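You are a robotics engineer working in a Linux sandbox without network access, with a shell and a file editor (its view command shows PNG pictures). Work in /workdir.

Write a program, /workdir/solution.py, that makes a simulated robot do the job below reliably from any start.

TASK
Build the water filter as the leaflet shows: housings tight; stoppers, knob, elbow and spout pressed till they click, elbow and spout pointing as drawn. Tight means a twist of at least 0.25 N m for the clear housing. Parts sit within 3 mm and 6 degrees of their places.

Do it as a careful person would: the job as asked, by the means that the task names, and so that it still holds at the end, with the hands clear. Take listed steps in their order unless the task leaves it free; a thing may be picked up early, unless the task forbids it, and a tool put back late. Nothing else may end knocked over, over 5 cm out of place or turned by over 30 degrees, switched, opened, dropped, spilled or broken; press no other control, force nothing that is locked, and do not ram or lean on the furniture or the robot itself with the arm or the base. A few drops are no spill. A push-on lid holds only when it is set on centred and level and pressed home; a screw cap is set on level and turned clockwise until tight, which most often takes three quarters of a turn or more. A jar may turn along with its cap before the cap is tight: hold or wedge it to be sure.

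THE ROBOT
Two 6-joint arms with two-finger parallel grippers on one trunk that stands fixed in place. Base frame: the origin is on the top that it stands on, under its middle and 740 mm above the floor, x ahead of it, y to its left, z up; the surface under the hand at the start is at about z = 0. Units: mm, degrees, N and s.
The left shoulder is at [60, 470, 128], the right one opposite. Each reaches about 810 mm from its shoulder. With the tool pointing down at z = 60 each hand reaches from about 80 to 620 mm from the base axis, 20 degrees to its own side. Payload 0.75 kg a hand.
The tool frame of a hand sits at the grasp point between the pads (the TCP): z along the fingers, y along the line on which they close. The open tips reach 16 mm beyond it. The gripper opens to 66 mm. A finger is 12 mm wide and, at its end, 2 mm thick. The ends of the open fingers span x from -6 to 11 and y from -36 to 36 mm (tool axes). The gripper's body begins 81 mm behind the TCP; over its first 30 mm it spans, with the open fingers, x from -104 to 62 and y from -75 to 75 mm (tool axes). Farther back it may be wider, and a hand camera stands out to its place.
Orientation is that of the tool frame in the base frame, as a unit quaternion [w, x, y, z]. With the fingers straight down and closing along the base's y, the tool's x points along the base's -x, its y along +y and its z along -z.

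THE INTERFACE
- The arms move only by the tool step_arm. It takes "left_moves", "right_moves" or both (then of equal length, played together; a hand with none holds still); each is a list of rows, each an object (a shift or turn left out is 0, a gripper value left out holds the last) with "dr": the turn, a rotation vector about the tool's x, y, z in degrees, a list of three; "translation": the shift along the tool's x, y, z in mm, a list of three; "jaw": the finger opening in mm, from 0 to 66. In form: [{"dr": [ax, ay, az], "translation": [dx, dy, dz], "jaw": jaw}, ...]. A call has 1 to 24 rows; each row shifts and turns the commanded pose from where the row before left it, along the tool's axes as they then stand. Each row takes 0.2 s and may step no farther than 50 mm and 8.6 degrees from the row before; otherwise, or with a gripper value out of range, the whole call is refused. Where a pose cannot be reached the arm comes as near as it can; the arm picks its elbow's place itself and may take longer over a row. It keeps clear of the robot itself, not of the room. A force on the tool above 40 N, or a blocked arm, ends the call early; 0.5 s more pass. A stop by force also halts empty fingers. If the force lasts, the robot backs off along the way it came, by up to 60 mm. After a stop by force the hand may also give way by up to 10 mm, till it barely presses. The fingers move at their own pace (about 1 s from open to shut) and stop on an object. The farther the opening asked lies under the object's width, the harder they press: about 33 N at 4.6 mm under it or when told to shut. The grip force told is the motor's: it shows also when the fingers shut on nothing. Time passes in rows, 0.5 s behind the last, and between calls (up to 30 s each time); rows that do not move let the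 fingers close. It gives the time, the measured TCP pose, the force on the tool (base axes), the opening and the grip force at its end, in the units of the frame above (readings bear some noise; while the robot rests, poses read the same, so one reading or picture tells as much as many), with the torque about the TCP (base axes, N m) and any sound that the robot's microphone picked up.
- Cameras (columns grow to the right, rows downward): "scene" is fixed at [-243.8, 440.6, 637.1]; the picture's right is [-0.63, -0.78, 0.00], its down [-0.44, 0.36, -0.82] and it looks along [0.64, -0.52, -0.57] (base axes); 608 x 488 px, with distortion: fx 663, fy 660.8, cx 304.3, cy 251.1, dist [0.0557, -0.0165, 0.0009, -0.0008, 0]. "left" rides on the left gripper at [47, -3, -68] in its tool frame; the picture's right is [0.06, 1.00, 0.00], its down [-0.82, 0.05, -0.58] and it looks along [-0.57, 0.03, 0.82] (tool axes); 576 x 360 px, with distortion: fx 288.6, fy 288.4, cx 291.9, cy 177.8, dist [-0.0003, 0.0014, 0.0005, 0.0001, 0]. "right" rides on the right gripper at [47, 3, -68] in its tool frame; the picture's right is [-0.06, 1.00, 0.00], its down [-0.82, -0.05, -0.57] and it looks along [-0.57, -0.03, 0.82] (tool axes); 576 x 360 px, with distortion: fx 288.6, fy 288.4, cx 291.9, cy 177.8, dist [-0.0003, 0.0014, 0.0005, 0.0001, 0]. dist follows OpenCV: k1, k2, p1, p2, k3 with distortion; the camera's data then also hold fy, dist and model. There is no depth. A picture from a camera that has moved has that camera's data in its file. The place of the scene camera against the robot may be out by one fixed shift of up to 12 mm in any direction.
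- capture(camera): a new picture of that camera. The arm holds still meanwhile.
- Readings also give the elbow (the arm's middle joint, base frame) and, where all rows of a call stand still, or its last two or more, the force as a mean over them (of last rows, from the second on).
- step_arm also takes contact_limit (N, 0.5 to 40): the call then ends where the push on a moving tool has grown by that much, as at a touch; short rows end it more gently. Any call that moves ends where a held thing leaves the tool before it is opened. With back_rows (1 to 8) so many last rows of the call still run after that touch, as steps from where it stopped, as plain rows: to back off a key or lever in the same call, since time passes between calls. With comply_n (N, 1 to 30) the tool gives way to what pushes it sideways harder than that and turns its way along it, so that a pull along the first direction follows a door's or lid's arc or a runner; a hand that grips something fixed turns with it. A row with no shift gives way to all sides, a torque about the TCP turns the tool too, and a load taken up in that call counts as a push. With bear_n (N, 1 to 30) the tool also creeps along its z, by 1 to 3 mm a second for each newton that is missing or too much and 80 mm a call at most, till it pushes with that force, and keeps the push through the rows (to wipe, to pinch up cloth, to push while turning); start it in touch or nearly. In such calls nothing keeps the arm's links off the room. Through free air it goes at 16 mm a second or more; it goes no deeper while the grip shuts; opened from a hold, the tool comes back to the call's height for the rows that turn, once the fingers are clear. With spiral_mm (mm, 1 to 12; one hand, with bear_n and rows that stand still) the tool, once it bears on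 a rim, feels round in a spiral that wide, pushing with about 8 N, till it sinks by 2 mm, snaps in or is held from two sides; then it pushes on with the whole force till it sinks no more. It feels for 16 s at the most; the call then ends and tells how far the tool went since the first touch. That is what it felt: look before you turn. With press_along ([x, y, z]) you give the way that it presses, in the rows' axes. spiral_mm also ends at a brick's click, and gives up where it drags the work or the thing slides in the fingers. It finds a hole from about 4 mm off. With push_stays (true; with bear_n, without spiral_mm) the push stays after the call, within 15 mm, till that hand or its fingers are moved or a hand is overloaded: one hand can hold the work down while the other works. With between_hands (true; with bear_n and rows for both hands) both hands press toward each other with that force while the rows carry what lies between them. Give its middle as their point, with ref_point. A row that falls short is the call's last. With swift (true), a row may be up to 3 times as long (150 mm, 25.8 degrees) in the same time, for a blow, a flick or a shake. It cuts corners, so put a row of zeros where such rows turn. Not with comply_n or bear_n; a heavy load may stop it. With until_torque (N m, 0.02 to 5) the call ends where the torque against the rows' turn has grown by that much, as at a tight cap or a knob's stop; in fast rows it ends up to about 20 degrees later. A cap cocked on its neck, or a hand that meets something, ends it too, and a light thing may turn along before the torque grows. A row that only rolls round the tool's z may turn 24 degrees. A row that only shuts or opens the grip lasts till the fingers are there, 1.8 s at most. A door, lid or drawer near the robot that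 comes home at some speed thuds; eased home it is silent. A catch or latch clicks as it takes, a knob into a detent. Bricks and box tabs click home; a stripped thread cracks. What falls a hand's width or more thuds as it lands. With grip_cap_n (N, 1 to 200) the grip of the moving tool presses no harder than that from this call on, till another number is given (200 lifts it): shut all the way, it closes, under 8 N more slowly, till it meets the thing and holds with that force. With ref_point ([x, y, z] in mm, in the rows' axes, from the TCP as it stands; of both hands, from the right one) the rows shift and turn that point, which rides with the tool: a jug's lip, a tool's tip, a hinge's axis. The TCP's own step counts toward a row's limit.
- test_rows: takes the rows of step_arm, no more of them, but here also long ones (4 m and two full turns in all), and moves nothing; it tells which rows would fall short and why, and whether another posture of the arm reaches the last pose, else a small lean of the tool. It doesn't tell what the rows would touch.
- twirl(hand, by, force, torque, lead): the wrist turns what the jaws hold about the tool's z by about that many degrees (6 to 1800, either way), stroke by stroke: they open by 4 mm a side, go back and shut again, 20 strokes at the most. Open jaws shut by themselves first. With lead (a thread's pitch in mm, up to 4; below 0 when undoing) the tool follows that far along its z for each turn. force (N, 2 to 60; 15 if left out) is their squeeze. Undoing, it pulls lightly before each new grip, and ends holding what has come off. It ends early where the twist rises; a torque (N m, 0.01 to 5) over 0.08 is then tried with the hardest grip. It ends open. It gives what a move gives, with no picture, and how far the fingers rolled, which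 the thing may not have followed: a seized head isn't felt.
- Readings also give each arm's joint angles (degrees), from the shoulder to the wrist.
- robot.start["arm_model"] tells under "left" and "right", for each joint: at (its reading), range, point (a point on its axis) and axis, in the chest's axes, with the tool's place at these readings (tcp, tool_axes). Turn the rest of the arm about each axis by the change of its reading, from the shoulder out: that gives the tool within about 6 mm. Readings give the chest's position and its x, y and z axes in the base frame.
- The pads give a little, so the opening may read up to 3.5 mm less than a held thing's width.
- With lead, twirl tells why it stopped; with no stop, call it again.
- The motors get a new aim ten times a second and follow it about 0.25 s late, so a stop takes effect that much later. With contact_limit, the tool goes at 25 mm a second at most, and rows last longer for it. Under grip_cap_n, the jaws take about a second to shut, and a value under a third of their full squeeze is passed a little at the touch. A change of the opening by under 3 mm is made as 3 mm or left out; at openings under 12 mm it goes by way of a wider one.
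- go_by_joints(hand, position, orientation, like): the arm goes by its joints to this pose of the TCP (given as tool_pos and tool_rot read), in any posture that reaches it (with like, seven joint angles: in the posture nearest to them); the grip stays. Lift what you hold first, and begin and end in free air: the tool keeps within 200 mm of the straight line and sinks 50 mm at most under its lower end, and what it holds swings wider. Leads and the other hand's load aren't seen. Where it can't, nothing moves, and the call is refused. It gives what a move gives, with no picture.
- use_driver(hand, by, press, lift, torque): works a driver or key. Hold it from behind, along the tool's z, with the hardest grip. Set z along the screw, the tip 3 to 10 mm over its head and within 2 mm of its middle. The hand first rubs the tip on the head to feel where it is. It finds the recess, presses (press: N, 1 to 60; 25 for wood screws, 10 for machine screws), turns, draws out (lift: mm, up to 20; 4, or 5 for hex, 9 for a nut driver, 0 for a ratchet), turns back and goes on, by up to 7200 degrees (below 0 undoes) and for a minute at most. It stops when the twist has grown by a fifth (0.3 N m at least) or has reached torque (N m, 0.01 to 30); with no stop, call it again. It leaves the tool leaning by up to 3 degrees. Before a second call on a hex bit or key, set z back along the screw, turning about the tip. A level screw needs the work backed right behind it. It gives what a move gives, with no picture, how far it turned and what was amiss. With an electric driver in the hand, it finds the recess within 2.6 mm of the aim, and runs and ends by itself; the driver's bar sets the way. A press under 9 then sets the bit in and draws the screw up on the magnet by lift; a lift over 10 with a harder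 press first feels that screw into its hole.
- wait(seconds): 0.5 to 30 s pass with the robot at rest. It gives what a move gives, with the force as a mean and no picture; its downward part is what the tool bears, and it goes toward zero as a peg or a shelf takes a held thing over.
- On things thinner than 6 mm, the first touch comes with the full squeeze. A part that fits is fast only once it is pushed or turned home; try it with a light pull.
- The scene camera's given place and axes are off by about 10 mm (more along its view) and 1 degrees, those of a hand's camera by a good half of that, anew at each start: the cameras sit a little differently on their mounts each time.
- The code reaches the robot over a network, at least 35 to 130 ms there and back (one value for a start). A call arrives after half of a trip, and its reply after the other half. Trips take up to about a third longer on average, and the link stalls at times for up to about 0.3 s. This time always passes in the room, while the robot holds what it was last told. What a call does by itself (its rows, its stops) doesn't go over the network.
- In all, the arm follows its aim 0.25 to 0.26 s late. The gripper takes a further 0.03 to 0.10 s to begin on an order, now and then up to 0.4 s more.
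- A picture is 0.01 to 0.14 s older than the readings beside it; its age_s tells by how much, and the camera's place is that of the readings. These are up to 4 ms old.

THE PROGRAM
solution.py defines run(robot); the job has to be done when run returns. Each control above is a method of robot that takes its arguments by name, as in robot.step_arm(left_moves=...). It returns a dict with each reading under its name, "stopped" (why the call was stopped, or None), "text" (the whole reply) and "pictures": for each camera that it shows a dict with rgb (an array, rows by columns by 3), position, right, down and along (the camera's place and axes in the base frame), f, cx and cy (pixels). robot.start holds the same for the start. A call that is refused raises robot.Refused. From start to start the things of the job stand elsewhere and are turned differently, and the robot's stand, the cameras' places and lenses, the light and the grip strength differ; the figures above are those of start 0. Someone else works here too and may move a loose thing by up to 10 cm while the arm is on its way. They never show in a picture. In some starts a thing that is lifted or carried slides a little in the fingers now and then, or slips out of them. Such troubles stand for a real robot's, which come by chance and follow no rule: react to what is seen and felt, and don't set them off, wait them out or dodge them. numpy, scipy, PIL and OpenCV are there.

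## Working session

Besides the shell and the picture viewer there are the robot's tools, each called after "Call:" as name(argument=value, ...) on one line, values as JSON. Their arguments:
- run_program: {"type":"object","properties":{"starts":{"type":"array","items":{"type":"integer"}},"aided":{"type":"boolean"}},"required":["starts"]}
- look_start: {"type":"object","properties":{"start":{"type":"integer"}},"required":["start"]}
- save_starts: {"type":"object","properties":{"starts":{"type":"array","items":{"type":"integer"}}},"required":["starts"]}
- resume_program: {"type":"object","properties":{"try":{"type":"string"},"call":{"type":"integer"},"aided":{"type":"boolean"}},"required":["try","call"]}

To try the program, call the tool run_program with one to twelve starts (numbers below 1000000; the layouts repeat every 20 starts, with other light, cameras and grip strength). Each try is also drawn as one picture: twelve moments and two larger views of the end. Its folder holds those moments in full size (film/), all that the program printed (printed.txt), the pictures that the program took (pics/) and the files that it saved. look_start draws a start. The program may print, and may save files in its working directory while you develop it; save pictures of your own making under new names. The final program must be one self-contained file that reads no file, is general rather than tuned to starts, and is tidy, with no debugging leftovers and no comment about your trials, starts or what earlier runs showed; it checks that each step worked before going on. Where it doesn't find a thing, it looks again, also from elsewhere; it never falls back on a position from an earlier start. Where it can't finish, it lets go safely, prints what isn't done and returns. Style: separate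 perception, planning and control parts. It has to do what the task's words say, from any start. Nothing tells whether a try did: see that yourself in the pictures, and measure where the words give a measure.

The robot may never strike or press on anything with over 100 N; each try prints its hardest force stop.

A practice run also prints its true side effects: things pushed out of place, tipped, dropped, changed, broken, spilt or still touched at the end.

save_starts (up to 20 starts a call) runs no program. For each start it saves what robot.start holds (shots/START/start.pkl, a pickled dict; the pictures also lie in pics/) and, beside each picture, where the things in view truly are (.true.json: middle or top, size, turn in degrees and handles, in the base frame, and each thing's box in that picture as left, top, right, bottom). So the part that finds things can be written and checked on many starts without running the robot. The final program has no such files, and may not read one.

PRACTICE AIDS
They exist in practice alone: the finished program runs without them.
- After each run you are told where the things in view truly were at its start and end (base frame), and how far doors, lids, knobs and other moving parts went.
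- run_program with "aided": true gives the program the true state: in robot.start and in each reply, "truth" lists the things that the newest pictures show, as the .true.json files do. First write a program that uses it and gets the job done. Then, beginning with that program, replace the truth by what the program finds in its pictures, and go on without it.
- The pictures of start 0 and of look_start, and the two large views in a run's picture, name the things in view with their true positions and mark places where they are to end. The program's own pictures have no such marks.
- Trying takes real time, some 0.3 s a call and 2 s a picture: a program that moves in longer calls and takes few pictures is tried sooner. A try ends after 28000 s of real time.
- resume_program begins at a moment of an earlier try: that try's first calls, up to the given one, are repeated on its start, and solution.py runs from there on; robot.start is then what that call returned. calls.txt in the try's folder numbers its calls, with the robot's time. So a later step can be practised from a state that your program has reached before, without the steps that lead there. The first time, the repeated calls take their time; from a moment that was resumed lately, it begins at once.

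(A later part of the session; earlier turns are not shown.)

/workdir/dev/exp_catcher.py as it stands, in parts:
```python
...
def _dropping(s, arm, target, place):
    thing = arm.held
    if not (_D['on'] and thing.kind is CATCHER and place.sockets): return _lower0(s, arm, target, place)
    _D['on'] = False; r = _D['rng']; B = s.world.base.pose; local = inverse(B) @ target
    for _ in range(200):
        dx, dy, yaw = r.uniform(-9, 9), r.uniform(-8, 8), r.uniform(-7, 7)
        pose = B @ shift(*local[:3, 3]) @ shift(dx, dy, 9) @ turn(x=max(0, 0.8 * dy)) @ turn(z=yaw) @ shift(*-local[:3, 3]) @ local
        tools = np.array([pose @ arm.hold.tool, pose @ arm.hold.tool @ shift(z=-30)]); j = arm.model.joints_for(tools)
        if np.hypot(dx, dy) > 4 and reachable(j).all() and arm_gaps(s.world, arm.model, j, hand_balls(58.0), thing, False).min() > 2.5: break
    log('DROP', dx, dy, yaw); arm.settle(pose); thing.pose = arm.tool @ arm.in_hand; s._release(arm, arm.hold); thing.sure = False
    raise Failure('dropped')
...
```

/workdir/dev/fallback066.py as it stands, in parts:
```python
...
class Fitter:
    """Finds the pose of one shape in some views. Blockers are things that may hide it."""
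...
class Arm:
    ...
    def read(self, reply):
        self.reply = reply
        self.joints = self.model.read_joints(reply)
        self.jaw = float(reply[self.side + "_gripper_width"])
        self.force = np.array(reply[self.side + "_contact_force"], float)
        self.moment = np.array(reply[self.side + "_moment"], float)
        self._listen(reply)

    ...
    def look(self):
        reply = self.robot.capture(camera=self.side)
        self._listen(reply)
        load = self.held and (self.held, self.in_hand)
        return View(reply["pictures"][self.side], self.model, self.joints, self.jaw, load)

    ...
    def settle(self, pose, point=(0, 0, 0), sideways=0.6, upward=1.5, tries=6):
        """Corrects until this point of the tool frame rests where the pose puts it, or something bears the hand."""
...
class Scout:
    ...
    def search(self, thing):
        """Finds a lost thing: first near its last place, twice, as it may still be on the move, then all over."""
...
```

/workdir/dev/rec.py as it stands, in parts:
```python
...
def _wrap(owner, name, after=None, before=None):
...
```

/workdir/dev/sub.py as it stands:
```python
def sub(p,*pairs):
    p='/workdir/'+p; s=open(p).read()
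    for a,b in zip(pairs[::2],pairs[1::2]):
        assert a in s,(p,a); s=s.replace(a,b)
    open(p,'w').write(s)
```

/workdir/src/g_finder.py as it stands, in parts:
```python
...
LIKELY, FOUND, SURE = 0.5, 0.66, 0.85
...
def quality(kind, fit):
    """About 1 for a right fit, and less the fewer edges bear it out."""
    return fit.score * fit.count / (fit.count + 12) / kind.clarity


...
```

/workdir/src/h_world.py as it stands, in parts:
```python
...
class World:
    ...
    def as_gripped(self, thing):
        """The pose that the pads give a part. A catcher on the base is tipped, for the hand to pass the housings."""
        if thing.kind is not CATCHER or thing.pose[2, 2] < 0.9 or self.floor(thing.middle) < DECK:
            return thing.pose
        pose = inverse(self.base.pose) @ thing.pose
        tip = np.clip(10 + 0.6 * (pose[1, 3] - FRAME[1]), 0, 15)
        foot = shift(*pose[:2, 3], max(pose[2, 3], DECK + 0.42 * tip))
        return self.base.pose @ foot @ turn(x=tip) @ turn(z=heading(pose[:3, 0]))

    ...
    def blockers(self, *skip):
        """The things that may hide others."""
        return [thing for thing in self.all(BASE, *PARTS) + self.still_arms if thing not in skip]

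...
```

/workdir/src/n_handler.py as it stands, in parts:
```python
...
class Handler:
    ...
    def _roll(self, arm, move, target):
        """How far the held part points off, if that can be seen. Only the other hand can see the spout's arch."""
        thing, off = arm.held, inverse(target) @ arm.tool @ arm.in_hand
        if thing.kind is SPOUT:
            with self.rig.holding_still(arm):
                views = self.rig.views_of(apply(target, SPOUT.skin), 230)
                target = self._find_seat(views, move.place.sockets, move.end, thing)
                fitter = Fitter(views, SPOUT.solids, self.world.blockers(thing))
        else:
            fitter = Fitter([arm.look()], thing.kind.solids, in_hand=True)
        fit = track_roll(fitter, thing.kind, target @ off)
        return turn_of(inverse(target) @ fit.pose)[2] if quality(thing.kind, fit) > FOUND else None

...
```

Call:
run_program(starts=[401,404,406,408], aided=true)

```text
start 401: the program ran to its end; ended at 1839 s after 1211 calls; force stops 0; side effects: none; picture: runs/069_start401/film.png
truly, at the start (base frame, mm): filter base middle [268.0, -112.0, 33.0], turned 153.0 degrees; seal ring middle [259.0, 275.0, 14.0], turned -90.0 degrees; sediment cartridge middle [435.0, 106.0, 49.0], turned -90.0 degrees; seal ring middle [258.0, 191.0, 14.0], turned -90.0 degrees; carbon cartridge middle [436.0, 274.0, 49.0], turned -90.0 degrees; seal ring middle [258.0, 107.0, 14.0], turned -90.0 degrees; ceramic cartridge middle [435.0, 190.0, 49.0], turned -90.0 degrees; drip catcher middle [258.0, -471.0, 14.0], turned -170.0 degrees; green stopper middle [356.0, 275.0, 13.0], turned -90.0 degrees; clear housing middle [443.0, -363.0, 72.0], turned -90.0 degrees; green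 stopper middle [375.0, 224.0, 13.0], turned 143.0 degrees; clear housing middle [443.0, -447.0, 72.0], turned -90.0 degrees; green stopper middle [341.0, 146.0, 13.0], turned 38.0 degrees; clear housing middle [442.0, -531.0, 72.0], turned -90.0 degrees; inlet elbow middle [379.0, -332.0, 14.0], turned -55.0 degrees; valve knob middle [294.0, -377.0, 13.0], turned -105.0 degrees
truly, at the end (base frame, mm): filter base middle [268.0, -111.0, 33.0], turned 153.0 degrees; seal ring middle [169.0, -99.0, 35.0], turned 63.0 degrees; sediment cartridge middle [337.0, -185.0, 94.0], turned -103.0 degrees; seal ring middle [253.0, -141.0, 35.0], turned 47.0 degrees; carbon cartridge middle [253.0, -142.0, 94.0], turned -134.0 degrees; ceramic cartridge middle [168.0, -98.0, 94.0], turned 168.0 degrees; drip catcher middle [261.0, -59.0, 42.0], turned -27.0 degrees; green stopper middle [168.0, -98.0, 140.0], turned 47.0 degrees; clear housing middle [338.0, -185.0, 105.0], turned 60.0 degrees; green stopper middle [253.0, -142.0, 140.0], turned -32.0 degrees; clear housing middle [168.0, -99.0, 105.0], turned -16.0 degrees; clear housing middle [253.0, -142.0, 105.0], turned 148.0 degrees; inlet elbow middle [401.0, -129.0, 52.0], turned 153.0 degrees; valve knob middle [335.0, -96.0, 46.0], turned 3.0 degrees; spout middle [221.0, -37.0, 110.0], turned 154.0 degrees; parts tray middle [343.0, -447.0, 12.0], turned -91.0 degrees

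start 404: the program ran to its end; ended at 1918 s after 1243 calls; force stops 0; side effects: none; picture: runs/069_start404/film.png
truly, at the start (base frame, mm): filter base middle [280.0, -127.0, 33.0], turned -116.0 degrees; seal ring middle [266.0, 274.0, 14.0], turned -90.0 degrees; sediment cartridge middle [443.0, 106.0, 49.0], turned -90.0 degrees; seal ring middle [266.0, 190.0, 14.0], turned -90.0 degrees; carbon cartridge middle [443.0, 274.0, 49.0], turned -90.0 degrees; seal ring middle [266.0, 106.0, 14.0], turned -90.0 degrees; ceramic cartridge middle [443.0, 190.0, 49.0], turned -90.0 degrees; drip catcher middle [287.0, -487.0, 14.0], turned -26.0 degrees; green stopper middle [363.0, 274.0, 13.0], turned -90.0 degrees; clear housing middle [446.0, -366.0, 72.0], turned -90.0 degrees; green stopper middle [322.0, 82.0, 13.0], turned 47.0 degrees; clear housing middle [446.0, -450.0, 72.0], turned -90.0 degrees; green stopper middle [387.0, 205.0, 13.0], turned 63.0 degrees; clear housing middle [446.0, -534.0, 72.0], turned -90.0 degrees; inlet elbow middle [369.0, -401.0, 12.0], turned -49.0 degrees; valve knob middle [294.0, -397.0, 13.0], turned 153.0 degrees
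truly, at the end (base frame, mm): filter base middle [278.0, -127.0, 33.0], turned -117.0 degrees; seal ring middle [266.0, -226.0, 35.0], turned -26.0 degrees; sediment cartridge middle [351.0, -57.0, 94.0], turned -147.0 degrees; seal ring middle [351.0, -57.0, 35.0], turned 61.0 degrees; carbon cartridge middle [309.0, -142.0, 94.0], turned -131.0 degrees; seal ring middle [308.0, -141.0, 35.0], turned 107.0 degrees; ceramic cartridge middle [266.0, -226.0, 94.0], turned 154.0 degrees; drip catcher middle [225.0, -134.0, 42.0], turned 63.0 degrees; clear housing middle [351.0, -57.0, 105.0], turned 120.0 degrees; clear housing middle [266.0, -227.0, 105.0], turned -106.0 degrees; clear housing middle [309.0, -142.0, 105.0], turned -106.0 degrees; inlet elbow middle [296.0, 6.0, 52.0], turned -119.0 degrees; valve knob middle [262.0, -60.0, 46.0], turned -159.0 degrees; spout middle [205.0, -175.0, 110.0], turned -116.0 degrees; parts tray middle [348.0, -449.0, 12.0], turned -90.0 degrees; red towel middle [448.0, 541.0, 23.0], its own corners [[488.0, 570.0, 6.0], [494.0, 658.0, 15.0], [461.0, 527.0, 56.0], [370.0, 423.0, 1.0]], 20% lying open

start 406: the program ran to its end; ended at 1809 s after 1174 calls; force stops 0; side effects: none; picture: runs/069_start406/film.png
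truly, at the start (base frame, mm): filter base middle [282.0, -28.0, 33.0], turned 7.0 degrees; seal ring middle [266.0, 374.0, 14.0], turned -90.0 degrees; sediment cartridge middle [443.0, 206.0, 49.0], turned -90.0 degrees; seal ring middle [266.0, 290.0, 14.0], turned -90.0 degrees; carbon cartridge middle [443.0, 374.0, 49.0], turned -90.0 degrees; seal ring middle [266.0, 206.0, 14.0], turned -90.0 degrees; ceramic cartridge middle [443.0, 290.0, 49.0], turned -90.0 degrees; drip catcher middle [285.0, -413.0, 14.0], turned 144.0 degrees; green stopper middle [363.0, 374.0, 13.0], turned -90.0 degrees; clear housing middle [446.0, -266.0, 72.0], turned -90.0 degrees; green stopper middle [363.0, 290.0, 13.0], turned -90.0 degrees; clear housing middle [446.0, -350.0, 72.0], turned -90.0 degrees; green stopper middle [384.0, 225.0, 13.0], turned -143.0 degrees; clear housing middle [446.0, -434.0, 72.0], turned -90.0 degrees; inlet elbow middle [327.0, -292.0, 12.0], turned -113.0 degrees; valve knob middle [298.0, -249.0, 13.0], turned -155.0 degrees
truly, at the end (base frame, mm): filter base middle [281.0, -28.0, 33.0], turned 6.0 degrees; seal ring middle [372.0, 16.0, 34.0], turned 94.0 degrees; sediment cartridge middle [183.0, -4.0, 94.0], turned -114.0 degrees; seal ring middle [183.0, -5.0, 35.0], turned 51.0 degrees; carbon cartridge middle [277.0, 6.0, 94.0], turned 50.0 degrees; seal ring middle [278.0, 7.0, 35.0], turned 97.0 degrees; ceramic cartridge middle [372.0, 16.0, 94.0], turned -114.0 degrees; drip catcher middle [316.0, -68.0, 42.0], turned -174.0 degrees; green stopper middle [372.0, 16.0, 140.0], turned 95.0 degrees; clear housing middle [372.0, 16.0, 105.0], turned -60.0 degrees; green stopper middle [277.0, 6.0, 140.0], turned 171.0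 degrees; clear housing middle [278.0, 6.0, 105.0], turned -163.0 degrees; green stopper middle [183.0, -4.0, 140.0], turned -122.0 degrees; clear housing middle [183.0, -4.0, 105.0], turned -136.0 degrees; inlet elbow middle [160.0, -85.0, 52.0], turned 6.0 degrees; valve knob middle [234.0, -77.0, 46.0], turned 31.0 degrees

start 408: the program ran to its end; ended at 1712 s after 1070 calls; force stops 0; side effects: none; picture: runs/069_start408/film.png
truly, at the start (base frame, mm): filter base middle [320.0, -92.0, 33.0], turned 96.0 degrees; seal ring middle [316.0, 324.0, 14.0], turned -90.0 degrees; sediment cartridge middle [493.0, 156.0, 49.0], turned -90.0 degrees; seal ring middle [316.0, 240.0, 14.0], turned -90.0 degrees; carbon cartridge middle [493.0, 324.0, 49.0], turned -90.0 degrees; seal ring middle [316.0, 156.0, 14.0], turned -90.0 degrees; ceramic cartridge middle [493.0, 240.0, 49.0], turned -90.0 degrees; drip catcher middle [321.0, -421.0, 14.0], turned 69.0 degrees; green stopper middle [413.0, 324.0, 13.0], turned -90.0 degrees; clear housing middle [496.0, -316.0, 72.0], turned -90.0 degrees; green stopper middle [429.0, 273.0, 13.0], turned -175.0 degrees; clear housing middle [496.0, -400.0, 72.0], turned -90.0 degrees; green stopper middle [414.0, 119.0, 13.0], turned 113.0 degrees; clear housing middle [496.0, -484.0, 72.0], turned -90.0 degrees; inlet elbow middle [419.0, -305.0, 12.0], turned 77.0 degrees; valve knob middle [374.0, -305.0, 13.0], turned 161.0 degrees
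truly, at the end (base frame, mm): filter base middle [319.0, -93.0, 33.0], turned 95.0 degrees; seal ring middle [276.0, -1.0, 35.0], turned 20.0 degrees; sediment cartridge middle [294.0, -191.0, 94.0], turned 155.0 degrees; seal ring middle [285.0, -96.0, 35.0], turned 19.0 degrees; carbon cartridge middle [285.0, -96.0, 94.0], turned -131.0 degrees; seal ring middle [294.0, -191.0, 35.0], turned 139.0 degrees; ceramic cartridge middle [276.0, -1.0, 94.0], turned -116.0 degrees; drip catcher middle [360.0, -59.0, 42.0], turned -85.0 degrees; clear housing middle [276.0, -2.0, 105.0], turned -43.0 degrees; green stopper middle [285.0, -96.0, 140.0], turned -36.0 degrees; clear housing middle [285.0, -96.0, 105.0], turned -118.0 degrees; green stopper middle [294.0, -191.0, 140.0], turned -92.0 degrees; clear housing middle [294.0, -191.0, 105.0], turned 165.0 degrees; inlet elbow middle [374.0, -215.0, 52.0], turned 91.0 degrees; valve knob middle [368.0, -141.0, 46.0], turned -134.0 degrees; spout middle [356.0, -13.0, 110.0], turned 96.0 degrees
```

```bash
cd /workdir; for s in 401 404 406 408; do echo "== $s $(cat runs/069_start$s/printed.txt)"; awk '/MOVE drip/{p=1} /MOVE knob/{p=0} p' runs/069_start$s/log.txt | grep -E "DROP|SEATED|FAILURE|MOVE|EXAMINE True drip|EXAMINE False|BLOCKED|<<" | grep -v "dropped" | sed 's/drip catcher//' | cut -c1-150; done; awk '/MOVE elbow/{p=1} /MOVE spout/{p=0} p' runs/069_start408/log.txt | tail -32 | cut -c1-170
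```

```text
== 401 
[669] MOVE  [ 264.5 -470.8   14. ] y-170 t0 right w46 lean-10 cost9.8 -> [266.4 -59.5  35. ] d0.0,8.0 1048s
[687] DROP -6.13 6.32 -0.02
[687] FAILURE NoWay('the right arm cannot reach the pose') ['_bring', 'put', '_dropping', 'settle', 'glide', 'joints_for']
[711] MOVE  [376.2  -6.6  10.7] y30 t0 left w46 lean-10 cost8.5 -> [266.1 -58.7  35. ] d0.0,8.0 1114s
[746] SEATED 0 TRUE [262. -60.  42.] y153.0 t0 TRUE [ 269. -112.   33.] y153.0 t0
[746] MOVE  [266.  -59.   41.2] y-26 t1 left w46 lean-10 cost9.8 -> [266.  -58.9  35. ] d8.0,8.0 1158s
[759] DROP -5.89 -7.82 -3.53
[759] FAILURE NoWay('the left arm cannot reach the pose') ['_bring', 'put', '_dropping', 'settle', 'glide', 'joints_for']
[783] MOVE  [359.2 145.3  12.9] y-0 t0 left w46 lean0 cost9.4 -> [266.2 -58.3  35. ] d0.0,8.0 1202s
[816] SEATED 1 TRUE [261. -59.  42.] y-27.0 t0 TRUE [ 269. -112.   33.] y153.0 t0
[816] MOVE  [266.3 -58.3  42.4] y-26 t1 left w46 lean-10 cost9.6 -> [265.8 -58.6  35. ] d8.0,8.0 1245s
[827] DROP -4.26 3.26 0.99
[827] FAILURE NoWay('the left arm cannot reach the pose') ['_bring', 'put', '_dropping', 'settle', 'glide', 'joints_for']
[847] MOVE  [360.5 144.1  13.8] y-0 t1 left w46 lean0 cost9.4 -> [266.  -58.2  35. ] d0.0,8.0 1284s
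[878] SEATED 2 TRUE [261. -58.  42.] y-27.0 t0 TRUE [ 269. -112.   33.] y153.0 t0
[878] MOVE  [265.8 -57.9  42.5] y-26 t1 left w46 lean-10 cost9.6 -> [265.5 -58.3  35. ] d8.0,8.0 1323s
[891] DROP 7.78 -0.14 5.65
[891] FAILURE NoWay('the left arm cannot reach the pose') ['_bring', 'put', '_dropping', 'settle', 'glide', 'joints_for']
[915] MOVE  [359.2 145.7  13.7] y0 t1 left w46 lean0 cost9.4 -> [265.9 -59.   35. ] d0.0,8.0 1368s
[943] SEATED 3 TRUE [262. -58.  42.] y153.0 t0 TRUE [ 269. -112.   33.] y153.0 t0
[943] MOVE  [266.2 -57.4  42.6] y-26 t1 left w46 lean-10 cost9.4 -> [265.8 -58.4  35. ] d8.0,8.0 1408s
[954] DROP -5.17 0.47 3.56
[954] FAILURE NoWay('the left arm cannot reach the pose') ['_bring', 'put', '_dropping', 'settle', 'glide', 'joints_for']
[974] MOVE  [359.8 146.   13.5] y0 t1 left w46 lean0 cost9.4 -> [266.1 -57.4  35. ] d0.0,8.0 1448s
[999] SEATED 4 TRUE [261. -59.  42.] y-27.0 t0 TRUE [ 268. -111.   33.] y153.0 t0
== 404 
[571] MOVE  [ 283.4 -487.6   14.2] y-27 t0 right w46 lean-10 cost10.3 -> [ 222.1 -133.9   35. ] d0.0,8.0 954s
[588] DROP 4.84 -7.19 -6.62
[588] FAILURE NoWay('the right arm cannot reach the pose') ['_bring', 'put', '_dropping', 'settle', 'glide', 'joints_for']
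[615] MOVE  [149.7  -6.2  10.6] y120 t0 right w46 lean10 cost9.8 -> [ 224.  -134.3   35. ] d0.0,8.0 1009s
[648] EXAMINE True  [ 223.3 -134.5   43.3] y-116 t0 TRUE [ 227. -136.   42.] y64.0 t0
[648] SEATED 0 TRUE [ 227. -136.   42.] y64.0 t0 TRUE [ 279. -128.   33.] y-116.0 t0
[648] MOVE  [ 223.3 -134.5   43.3] y-116 t0 right w46 lean-10 cost10.6 -> [ 224.1 -134.2   35. ] d8.0,8.0 1048s
[657] FAILURE Failure('the fingers have missed the  or caught something with it') ['_bring', 'take', '_grip', '_close']
[675] EXAMINE True  [ 222.8 -134.1   43.7] y64 t0 TRUE [ 226. -135.   42.] y64.0 t0
[675] MOVE  [ 222.8 -134.1   43.7] y64 t0 right w46 lean10 cost10.8 -> [ 224.3 -134.3   35. ] d8.0,8.0 1094s
[687] DROP 8.41 4.67 4.36
[687] FAILURE NoWay('the right arm cannot reach the pose') ['_bring', 'put', '_dropping', 'settle', 'glide', 'joints_for']
[707] MOVE  [ 119.5 -126.    11. ] y-31 t0 right w46 lean20 cost10.1 -> [ 223.7 -134.1   35. ] d0.0,8.0 1131s
[734] SEATED 1 TRUE [ 226. -134.   42.] y64.0 t0 TRUE [ 279. -127.   33.] y-116.0 t0
[734] MOVE  [ 223.4 -133.6   43.8] y-117 t0 right w46 lean-10 cost10.5 -> [ 224.2 -133.4   35. ] d8.0,8.0 1160s
[743] FAILURE Failure('the fingers have missed the  or caught something with it') ['_bring', 'take', '_grip', '_close']
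[761] EXAMINE True  [ 223.1 -133.1   43.4] y63 t0 TRUE [ 226. -134.   42.] y64.0 t0
[761] MOVE  [ 223.1 -133.1   43.4] y63 t0 right w46 lean10 cost10.9 -> [ 223.7 -134.2   35. ] d8.0,8.0 1205s
[772] DROP -0.63 7.82 3.97
[772] FAILURE NoWay('the right arm cannot reach the pose') ['_bring', 'put', '_dropping', 'settle', 'glide', 'joints_for']
[797] MOVE  [151.   -4.9  10.7] y31 t0 right w46 lean20 cost10.1 -> [ 223.4 -134.    35. ] d0.0,8.0 1249s
[801] FAILURE Lost('the  is not where it was') ['_bring', 'take', '_grip']
[818] EXAMINE True  [102.8 -68.   11.3] y-150 t0 TRUE [105. -70.  10.] y-150.0 t0
[827] MOVE  [102.8 -68.   11.3] y-150 t0 right w46 lean-20 cost16.8 -> [135. -65.   0.] d0.0,0.0 1306s
[850] MOVE  [134.6 -64.9  10.6] y-149 t0 right w46 lean20 cost10.1 -> [ 223.8 -133.7   35. ] d0.0,8.0 1346s
[882] SEATED 2 TRUE [ 225. -135.   42.] y64.0 t0 TRUE [ 279. -127.   33.] y-116.0 t0
[882] MOVE  [ 223.  -134.    43.2] y-117 t0 right w46 lean-10 cost10.5 -> [ 224.1 -132.8   35. ] d8.0,8.0 1388s
[891] FAILURE Failure('the fingers have missed the  or caught something with it') ['_bring', 'take', '_grip', '_close']
[909] EXAMINE True  [ 222.8 -133.4   42.3] y-116 t0 TRUE [ 225. -135.   42.] y64.0 t0
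[909] MOVE  [ 222.8 -133.4   42.3] y-116 t0 right w46 lean10 cost11.0 -> [ 223.6 -133.9   35. ] d8.0,8.0 1433s
[921] DROP -8.44 6.78 -1.35
[921] FAILURE NoWay('the right arm cannot reach the pose') ['_bring', 'put', '_dropping', 'settle', 'glide', 'joints_for']
[948] MOVE  [149.7  -5.5  10.7] y31 t0 right w46 lean20 cost10.1 -> [ 223.1 -133.7   35. ] d0.0,8.0 1481s
[978] SEATED 3 TRUE [ 225. -134.   42.] y64.0 t0 TRUE [ 278. -127.   33.] y-116.0 t0
[978] MOVE  [ 222.2 -133.7   43.7] y-117 t0 right w46 lean-10 cost10.4 -> [ 223.6 -132.8   35. ] d8.0,8.0 1517s
[992] DROP 6.44 -0.33 -6.2
[992] FAILURE NoWay('the right arm cannot reach the pose') ['_bring', 'put', '_dropping', 'settle', 'glide', 'joints_for']
[1015] MOVE  [135.1 -64.5  11.1] y120 t1 right w46 lean10 cost10.0 -> [ 222.7 -133.2   35. ] d0.0,8.0 1564s
[1039] SEATED 4 TRUE [ 224. -134.   42.] y63.0 t0 TRUE [ 278. -127.   33.] y-117.0 t0
== 406 
[613] MOVE  [ 279.5 -412.7   14.1] y-36 t0 right w46 lean-10 cost8.7 -> [311.7 -66.7  35. ] d0.0,8.0 1020s
[629] DROP -6.08 0.58 0.72
[629] FAILURE NoWay('the right arm cannot reach the pose') ['_bring', 'put', '_dropping', 'settle', 'glide', 'joints_for']
[654] MOVE  [ 389.1 -155.1   10.5] y91 t1 right w46 lean0 cost9.3 -> [310.7 -66.3  35. ] d0.0,8.0 1075s
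[684] SEATED 0 TRUE [315. -69.  42.] y6.0 t0 TRUE [281. -28.  33.] y6.0 t0
[684] MOVE  [311.3 -69.1  41.5] y-174 t0 right w46 lean-10 cost9.2 -> [311.2 -67.3  35. ] d8.0,8.0 1110s
[696] DROP -2.8 3.07 0.7
[696] FAILURE NoWay('the right arm cannot reach the pose') ['_bring', 'put', '_dropping', 'settle', 'glide', 'joints_for']
[720] MOVE  [ 389.3 -155.3   10.2] y90 t1 right w46 lean0 cost9.3 -> [310.8 -66.5  35. ] d0.0,8.0 1150s
[746] SEATED 1 TRUE [316. -69.  42.] y6.0 t0 TRUE [281. -28.  33.] y6.0 t0
[746] MOVE  [311.  -69.2  41.8] y-174 t0 right w46 lean-10 cost9.2 -> [311.1 -67.3  35. ] d8.0,8.0 1182s
[757] DROP 4.02 -6.39 -4.74
[757] FAILURE NoWay('the right arm cannot reach the pose') ['_bring', 'put', '_dropping', 'settle', 'glide', 'joints_for']
[781] MOVE  [ 390.  -154.2   10.1] y90 t1 right w46 lean0 cost9.3 -> [310.7 -66.6  35. ] d0.0,8.0 1221s
[809] SEATED 2 TRUE [316. -69.  42.] y6.0 t0 TRUE [281. -28.  33.] y6.0 t0
[809] MOVE  [311.7 -68.5  42.3] y-174 t0 right w46 lean-10 cost9.4 -> [311.4 -67.4  35. ] d8.0,8.0 1255s
[818] FAILURE Failure('the fingers have missed the  or caught something with it') ['_bring', 'take', '_grip', '_close']
[834] EXAMINE True  [311.4 -67.3  42.2] y-175 t3 TRUE [316. -69.  42.] y6.0 t0
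[834] MOVE  [311.4 -67.3  42.2] y-175 t3 right w46 lean0 cost10.3 -> [310.5 -66.6  35. ] d8.0,8.0 1293s
[845] FAILURE Failure('the fingers have missed the  or caught something with it') ['_bring', 'take', '_grip', '_close']
[861] EXAMINE True  [311.4 -68.2  42.3] y-174 t0 TRUE [316. -69.  42.] y6.0 t0
[861] MOVE  [311.4 -68.2  42.3] y-174 t0 right w46 lean10 cost10.6 -> [310.4 -66.4  35. ] d8.0,8.0 1340s
[872] DROP 6.27 0.38 -1.93
[872] FAILURE NoWay('the right arm cannot reach the pose') ['_bring', 'put', '_dropping', 'settle', 'glide', 'joints_for']
[891] MOVE  [ 374.2 -154.9   10.1] y-90 t0 right w46 lean20 cost10.0 -> [310.6 -66.6  35. ] d0.0,8.0 1384s
[919] SEATED 3 TRUE [315. -68.  42.] y-174.0 t0 TRUE [281. -28.  33.] y6.0 t0
[919] MOVE  [310.8 -67.4  42.8] y6 t1 right w46 lean-10 cost9.8 -> [309.8 -67.4  35. ] d8.0,8.0 1424s
[930] DROP -0.7 -6.91 5.52
[930] FAILURE NoWay('the right arm cannot reach the pose') ['_bring', 'put', '_dropping', 'settle', 'glide', 'joints_for']
[949] MOVE  [ 390.9 -154.8    9.8] y90 t1 right w46 lean0 cost9.3 -> [310.4 -66.7  35. ] d0.0,8.0 1464s
[974] SEATED 4 TRUE [316. -68.  42.] y-174.0 t0 TRUE [281. -28.  33.] y6.0 t0
== 408 
[581] MOVE  [ 319.1 -425.    14. ] y-112 t0 right w46 lean-10 cost8.8 -> [363.9 -63.5  35. ] d0.0,8.0 949s
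[600] DROP 7.32 -4.62 3.06
[600] FAILURE NoWay('the right arm cannot reach the pose') ['_bring', 'put', '_dropping', 'settle', 'glide', 'joints_for']
[633] EXAMINE True  [ 165.7 -171.7    7.7] y-90 t0 TRUE [ 163. -171.   10.] y-90.0 t0
[633] MOVE  [ 165.7 -171.7    7.7] y-90 t0 right w46 lean0 cost9.4 -> [363.4 -63.3  35. ] d4.0,8.0 1030s
[656]   lower BLOCKED [-0.3 -0.1  3.1] f [-7.2 -7.8  5.7]
[682] EXAMINE True  [363.9 -63.1  42.1] y-85 t0 TRUE [360. -58.  42.] y-84.0 t0
[682] SEATED 0 TRUE [360. -58.  42.] y-84.0 t0 TRUE [319. -93.  33.] y95.0 t0
[682] MOVE  [363.9 -63.1  42.1] y-85 t0 right w46 lean-10 cost10.1 -> [363.7 -63.4  35. ] d8.0,8.0 1084s
[693] FAILURE NoWay('the right arm cannot reach the pose') ['_bring', 'put', '_aim', 'joints_for']
[730] EXAMINE True  [ 165.2 -156.4    8.1] y0 t0 TRUE [ 163. -156.   10.] y1.0 t0
[730] MOVE  [ 165.2 -156.4    8.1] y0 t0 right w46 lean0 cost9.4 -> [363.4 -63.2  35. ] d0.0,8.0 1148s
[745] DROP -1.7 7.25 -1.82
[745] FAILURE NoWay('the right arm cannot reach the pose') ['_bring', 'put', '_dropping', 'settle', 'glide', 'joints_for']
[928] MOVE  [135.1 -66.2   7.4] y-60 t1 right w46 lean10 cost10.3 -> [363.8 -62.9  35. ] d4.0,8.0 1469s
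[964] MOVE spout [ 407.6 -449.4   78.1] y-91 t4 right w9 lean40 cost13.1 -> [356.2  24.3  38. ] d0.0,16.0 1518s
[1008] MOVE spout [398.9  36.9 106.6] y-165 t4 left w9 lean10 cost6.7 -> [356.3  23.7  34.3] d16.0,16.0 1606s
[1058] << heard: snap
[871]   lower ok [1.1 0.1 3.5] f [-0.6 -0.4 11.7]
[875]   track v129 q0.79 n121 [-0.4 -0.6  0.1] [-0.  -0.1  0.9]
[875]   put elbow [348.9  31.2  54.9] y-44 t0 sure TRUE [347.  34.  58.] y-44.0 t0
[875] MOVE elbow [348.9  31.2  54.9] y-44 t0 right w18 lean35 cost12.6 -> [ 375.8 -209.7   32.5] d16.0,12.0 1383s
[879]   track v130 q0.97 n132 [0.9 0.9 0.7] [-0.   0.2 -0.1]
[886]   grip jaw 16.6 32.8 off [-1.  -0.  -0.5] TRUE [347.  36.  58.] y-48.0 t4
[892]   inhand v131 q0.71 n148 [ 0.7 -1.1  1.1] [-0.6 -0.6  0.7]
[892]   socket 0.73 n236 [-0.6  0.3 -0.7] [ 0.1 -0.1 -0.5]
[901]   lower ok [ 0.4 -0.9  1.7] f [2.7 2.3 6.7]
[902]   rollfit v132 q0.73 n152 [-0.1  0.4  0.8] [-0.4 -0.1 -1.2]
[902]   ROLL -1.17 TRUE [ 374. -214.   53.] y91.0 t2 TRUE [319. -93.  33.] y95.0 t0
[903]   bear 12.0 [ 375.8 -210.3   32.9] f [ 3.9  5.2 17.6]
[904] << heard: snap
[904]   bear 17.0 [ 375.7 -210.9   31.7] f [ 2.2  1.7 23.1]
[908]   track v133 q0.85 n152 [-0.2 -2.   0.6] [ 0.2 -0.  -3.3]
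[908]   put elbow [ 375.2 -220.6   50.4] y91 t0 sure TRUE [ 374. -215.   52.] y91.0 t0
[917]   find v136 r30 elbow ['1.06  [ 375.7 -219.9   50.8] y91 t1']
[917]   socket 0.79 n400 [ 0.5 -1.1 -0.1] [-0.  -0.   0.3]
[917] EXAMINE True elbow [ 376.3 -221.    50.8] y91 t1 TRUE [ 374. -215.   52.] y91.0 t0
[928]   find v139 r30 drip catcher ['1.12  [135.1 -66.2   7.4] y-60 t1']
[928] EXAMINE True drip catcher [135.1 -66.2   7.4] y-60 t1 TRUE [131. -66.  10.] y120.0 t0
[928] MOVE drip catcher [135.1 -66.2   7.4] y-60 t1 right w46 lean10 cost10.3 -> [363.8 -62.9  35. ] d4.0,8.0 1469s
[932]   track v140 q1.25 n384 [-0.4  0.4 -0.9] [-0.6 -0.9 -0.2]
[936]   grip jaw 44.8 33.4 off [ 0.1 -0.1  0.7] TRUE [131. -66.  10.] y120.0 t0
[942]   inhand v141 q1.21 n492 [ 0.1 -0.3  1.1] [ 0.2  0.2 -0.4]
[942]   socket 0.78 n316 [ 0.6 -0.5 -0.6] [-0.  -0.1 -0.2]
[953]   bear 7.0 [363.9 -63.8  35.8] f [-6.1 -8.6  8.2]
[953]   lower ok [-0.5 -0.3  1.4] f [-6.1 -8.6  8.2]
[957]   track v142 q1.25 n382 [-1.4  0.9  0.9] [ 0.5 -0.  -0. ]
[957]   put drip catcher [364.4 -62.5  43. ] y94 t1 sure TRUE [360. -59.  42.] y-85.0 t0
[964]   find v145 r30 base ['0.94  [322.1 -96.9  33.4] y-85 t0']
[964] EXAMINE True base [322.1 -96.9  33.5] y-85 t0 TRUE [319. -93.  33.] y95.0 t0
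```

```bash
cd /workdir && python3 - <<'E'
import glob,re
import numpy as np
rows=[]
for f in sorted(glob.glob('runs/0[5-6]*/log.txt')):
    L=open(f).read().split('\n'); cur=None; last=None
    for i,l in enumerate(L):
        m=re.search(r'MOVE (\w+).* (left|right) w(\S+) lean(\S+)',l)
        if m: cur=m.groups(); last=None
        if cur and cur[0]=='elbow':
            if 'rollfit' in l: q=re.search(r' v(\d+) q(\S+) n(\d+)',l).groups()
            m=re.search(r'ROLL (\S+) TRUE .*? y(\S+) t\d+ TRUE .*? y(\S+)',l)
            if m and m[1]!='None':
                tr=(float(m[2])-float(m[3])+180)%360-180
                rows.append((abs(tr-float(m[1])),f[5:-8],cur[1:],q,m[1],tr))
rows.sort(reverse=True)
print(len(rows))
for r in rows[:22]: print(round(r[0],1),*r[1:])
q=np.array([float(r[3][1]) for r in rows]); e=np.array([r[0] for r in rows])
for a,b in((0,.75),(.75,.85),(.85,1),(1,2)): s=(q>=a)&(q<b); print(a,b,s.sum(),e[s].mean().round(2),e[s].max().round(1))
E
python3 - <<'E'
exec(open('/workdir/dev/sub.py').read())
sub('src/h_world.py','DECK + 0.42 * tip','DECK + tip / 2')
sub('dev/exp_catcher.py','arm.settle(pose);','arm.settle(pose @ arm.hold.tool);')
open('/workdir/dev/exp_catcher.py','a').write('''_build0 = Job.build
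def _short(job):
    job.open_steps = [job.open_steps[0], job.open_steps[3], job.open_steps[4][:1]]; _build0(job)
Job.build = _short
_wrap(Handler, '_release', None, lambda arm, hold: log('  release jaw', arm.jaw))
''')
E
cp dev/exp_catcher.py dev/exp.py; grep -n "^FOUND\|^LIKELY\|^SURE\|LIKELY, " src/*.py | head -3
```

```text
63
4.6 062_start310 ('left', '18', '35') ('110', '0.85', '167') 13.57 9.0
3.5 062_start310 ('left', '18', '35') ('112', '0.87', '169') 0.5 -3.0
3.1 057_start268 ('right', '18', '-20') ('74', '1.34', '227') -0.08 3.0
2.8 069_start408 ('right', '18', '35') ('132', '0.73', '152') -1.17 -4.0
2.3 062_start310 ('left', '18', '35') ('111', '0.89', '169') -1.73 -4.0
1.6 058_start288 ('right', '18', '-20') ('79', '1.37', '180') 0.35 2.0
1.4 050_start215 ('right', '18', '-5') ('79', '1.18', '88') 0.45 -1.0
1.4 060_start313 ('right', '18', '-5') ('96', '1.27', '95') 0.44 -1.0
1.4 062_start308 ('right', '18', '-10') ('100', '1.35', '125') 0.38 -1.0
1.4 063_start350 ('left', '18', '35') ('104', '0.79', '163') -2.37 -1.0
1.4 050_start199 ('right', '18', '-35') ('114', '1.26', '228') -0.63 -2.0
1.4 063_start354 ('right', '18', '-20') ('85', '1.26', '179') -0.36 1.0
1.2 062_start320 ('right', '18', '-10') ('85', '1.31', '102') 0.25 -1.0
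1.1 066_start361 ('right', '18', '-20') ('97', '1.28', '181') 0.15 -1.0
1.0 050_start213 ('right', '18', '-5') ('76', '1.11', '140') 0.98 0.0
0.9 067_start386 ('right', '18', '20') ('90', '1.16', '201') 0.09 1.0
0.9 063_start356 ('right', '18', '-20') ('93', '1.21', '136') -0.11 -1.0
0.8 066_start360 ('right', '18', '-20') ('116', '1.20', '195') -0.17 -1.0
0.8 060_start316 ('right', '18', '-20') ('84', '1.32', '165') 0.79 0.0
0.8 058_start268 ('right', '18', '20') ('108', '1.15', '235') 0.25 1.0
0.7 066_start371 ('right', '18', '-20') ('110', '1.30', '205') 0.27 1.0
0.7 066_start370 ('left', '18', '35') ('119', '0.77', '153') -0.71 0.0
0 0.75 1 2.83 2.8
0.75 0.85 4 0.84 1.4
0.85 1 8 1.54 4.6
1 2 50 0.6 3.1
src/g_finder.py:7:LIKELY, FOUND, SURE = 0.5, 0.66, 0.85
src/m_scout.py:174:            for fit in finder.find(centre, SEARCH_RADIUS, 2, LIKELY, [last, *self.world.seats(thing.kind)]):
```

```bash
cd /workdir && for f in $(grep -l "STANCE.* elbow" runs/0[3-6]*/log.txt); do echo "== $f"; grep -E "STANCE.* elbow|EXAMINE .* elbow|POKE" $f | tail -5 | cut -c1-140; grep "EXAMINE True base" $f | tail -1 | grep -o "TRUE.*"; done | tail -90
```

```text
TRUE [293.   7.  33.] y26.0 t0
== runs/037_start33/log.txt
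[216] EXAMINE True elbow [ 491.8 -116.1   53.1] y178 t0 TRUE [ 486. -116.   53.] y178.0 t0
[216] STANCE elbow [ 491.8 -116.1   53.1] y178 t0 askew 4.76 right w18 lean0 cost2.6
[234] POKE True
[244] EXAMINE True elbow [ 491.8 -116.4   52.2] y174 t0 TRUE [ 486. -116.   52.] y173.0 t0
[310] POKE True
TRUE [ 355. -145.   33.] y173.0 t0
== runs/039_start20/log.txt
[184] EXAMINE True elbow [ 446.8 -241.2   53.4] y107 t6 TRUE [ 448. -239.   53.] y107.0 t5
[184] STANCE press elbow [ 446.8 -241.2   53.4] y107 t6 askew 2.26 right w0 lean-10 cost0.1
[197] POKE True
[204] EXAMINE True elbow [ 446.8 -240.6   51.9] y107 t1 TRUE [ 449. -238.   52.] y107.0 t0
[298] POKE True
TRUE [ 365. -134.   33.] y110.0 t0
== runs/039_start22/log.txt
[173] EXAMINE True elbow [ 254.6 -153.4   51.4] y-0 t1 TRUE [ 253. -154.   53.] y0.0 t4
[173] STANCE press elbow [ 254.6 -153.4   51.4] y-0 t1 askew 2.68 right w0 lean10 cost0.1
[189] POKE True
[199] EXAMINE True elbow [ 255.6 -154.1   50.2] y-1 t0 TRUE [ 254. -155.   52.] y0.0 t0
[284] POKE True
TRUE [ 378. -105.   33.] y3.0 t0
== runs/039_start28/log.txt
[188] EXAMINE True elbow [ 374.5 -219.2   51.4] y95 t5 TRUE [ 374. -214.   53.] y96.0 t4
[188] STANCE press elbow [ 374.5 -219.2   51.4] y95 t5 askew 0.19 right w0 lean-10 cost0.1
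[201] POKE True
[209] EXAMINE True elbow [ 375.1 -218.2   50.7] y95 t0 TRUE [ 375. -214.   52.] y96.0 t0
[281] POKE True
TRUE [319. -92.  33.] y95.0 t0
== runs/039_start30/log.txt
[229] STANCE steer elbow [474.7 -71.8  53. ] y144 t0 askew 6.63 left w18 lean35 cost2.4
[251] EXAMINE True elbow [475.  -71.   53.2] y151 t0 TRUE [476. -70.  53.] y150.0 t0
[251] STANCE press elbow [475.  -71.   53.2] y151 t0 askew 0.65 right w0 lean10 cost0.8
[271] POKE True
[283] EXAMINE True elbow [475.1 -70.6  52.5] y150 t1 TRUE [477. -70.  52.] y149.0 t0
== runs/039_start31/log.txt
[183] EXAMINE True elbow [195.  -92.1  52.8] y29 t0 TRUE [198. -88.  53.] y28.0 t0
[183] STANCE press elbow [195.  -92.1  52.8] y29 t0 askew 2.93 right w0 lean10 cost0.1
[199] POKE True
[207] EXAMINE True elbow [195.3 -92.3  51.6] y29 t1 TRUE [198. -88.  52.] y29.0 t0
[299] POKE True
TRUE [293.   7.  33.] y26.0 t0
== runs/039_start34/log.txt
[294] EXAMINE True elbow [ 393.4 -323.3   52.4] y92 t1 TRUE [ 389. -322.   53.] y92.0 t0
[294] STANCE press elbow [ 393.4 -323.3   52.4] y92 t1 askew 1.16 right w0 lean-10 cost0.1
[307] POKE True
[315] EXAMINE True elbow [ 393.  -323.1   50.5] y92 t0 TRUE [ 390. -322.   52.] y92.0 t0
[420] POKE True
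TRUE [ 344. -196.   33.] y90.0 t0
== runs/039_start37/log.txt
[184] EXAMINE True elbow [143.1 -60.5  52.3] y-1 t0 TRUE [146. -58.  53.] y-1.0 t0
[184] STANCE press elbow [143.1 -60.5  52.3] y-1 t0 askew 1.91 right w0 lean10 cost0.1
[199] POKE True
[209] EXAMINE True elbow [143.1 -58.6  51.3] y-1 t0 TRUE [146. -58.  52.] y-1.0 t0
[293] POKE True
TRUE [272. -13.  33.] y1.0 t0
== runs/039_start39/log.txt
[281] EXAMINE True elbow [410.5  -5.9  52.3] y-165 t0 TRUE [408.  -8.  53.] y-166.0 t0
[281] STANCE press elbow [410.5  -5.9  52.3] y-165 t0 askew 0.77 left w0 lean20 cost0.3
[299] POKE True
[309] EXAMINE True elbow [410.9  -5.5  50.8] y-165 t0 TRUE [408.  -8.  52.] y-166.0 t0
[374] POKE True
TRUE [297. -82.  33.] y-165.0 t0
== runs/052_start247/log.txt
[802] STANCE steer elbow [366.   15.8  52.2] y-154 t0 askew 6.28 left w35 lean20 cost0.7
[822] EXAMINE True elbow [365.3  16.6  51.9] y-148 t0 TRUE [369.  15.  53.] y-149.0 t0
[822] STANCE press elbow [365.3  16.6  51.9] y-148 t0 askew 0.64 left w0 lean10 cost0.1
[836] POKE True
[844] EXAMINE True elbow [365.7  17.   51. ] y-148 t1 TRUE [369.  15.  52.] y-148.0 t0
== runs/058_start290/log.txt
[726] EXAMINE True elbow [ 432.9 -281.1   12.1] y4 t87 TRUE [ 434. -281.   12.] y6.0 t90
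[833] EXAMINE True elbow [472.9 -70.1  52.1] y149 t1 TRUE [474. -69.  53.] y148.0 t0
[833] STANCE press elbow [472.9 -70.1  52.1] y149 t1 askew 1.08 right w0 lean10 cost0.6
[848] POKE True
[860] EXAMINE True elbow [473.5 -70.   51.5] y149 t1 TRUE [475. -69.  52.] y148.0 t0
TRUE [343. -44.  33.] y150.0 t0
== runs/062_start310/log.txt
[526] STANCE steer elbow [473.3 -67.9  52.1] y145 t0 askew 5.3 left w18 lean35 cost2.4
[554] EXAMINE True elbow [474.2 -68.3  52.4] y149 t0 TRUE [475. -68.  53.] y149.0 t0
[554] STANCE press elbow [474.2 -68.3  52.4] y149 t0 askew 1.33 right w0 lean10 cost0.7
[568] POKE True
[580] EXAMINE True elbow [474.2 -67.7  51.9] y149 t1 TRUE [475. -68.  52.] y149.0 t0
TRUE [344. -43.  33.] y150.0 t0
== runs/067_start390/log.txt
[836] EXAMINE True elbow [476.3 -70.9  52.4] y152 t0 TRUE [476. -70.  53.] y151.0 t0
[836] STANCE press elbow [476.3 -70.9  52.4] y152 t0 askew 1.29 right w0 lean10 cost1.0
[852] POKE True
[863] EXAMINE True elbow [474.5 -70.6  52. ] y151 t1 TRUE [477. -71.  52.] y151.0 t0
[1167] POKE True
TRUE [345. -46.  33.] y150.0 t0
```

```bash
cd /workdir && python3 - <<'E'
exec(open('/workdir/dev/sub.py').read())
sub('src/g_finder.py','LIKELY, FOUND, SURE = 0.5, 0.66, 0.85','LIKELY, FOUND, SURE, PLAIN = 0.5, 0.66, 0.85, 0.95')
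sub('src/n_handler.py','''                fitter = Fitter(views, SPOUT.solids, self.world.blockers(thing))
        else:
            fitter = Fitter([arm.look()], thing.kind.solids, in_hand=True)
''','''                fitter, least = Fitter(views, SPOUT.solids, self.world.blockers(thing)), FOUND
        else:
            fitter, least = Fitter([arm.look()], thing.kind.solids, in_hand=True), PLAIN
''','''fit.pose)[2] if quality(thing.kind, fit) > FOUND else None''','''fit.pose)[2] if quality(thing.kind, fit) > least else None''')
E
grep -n "PLAIN" src/*.py; python3 -c "
import os; os.chdir('/tmp'); exec(open('/workdir/solution.py').read()); print('loads')"; cat dev/exp.py | grep -n settle
```

```text
src/g_finder.py:7:LIKELY, FOUND, SURE, PLAIN = 0.5, 0.66, 0.85, 0.95
src/n_handler.py:235:            fitter, least = Fitter([arm.look()], thing.kind.solids, in_hand=True), PLAIN
loads
13:    log('DROP', dx, dy, yaw); arm.settle(pose @ arm.hold.tool); thing.pose = arm.tool @ arm.in_hand; s._release(arm, arm.hold); thing.sure = False
```

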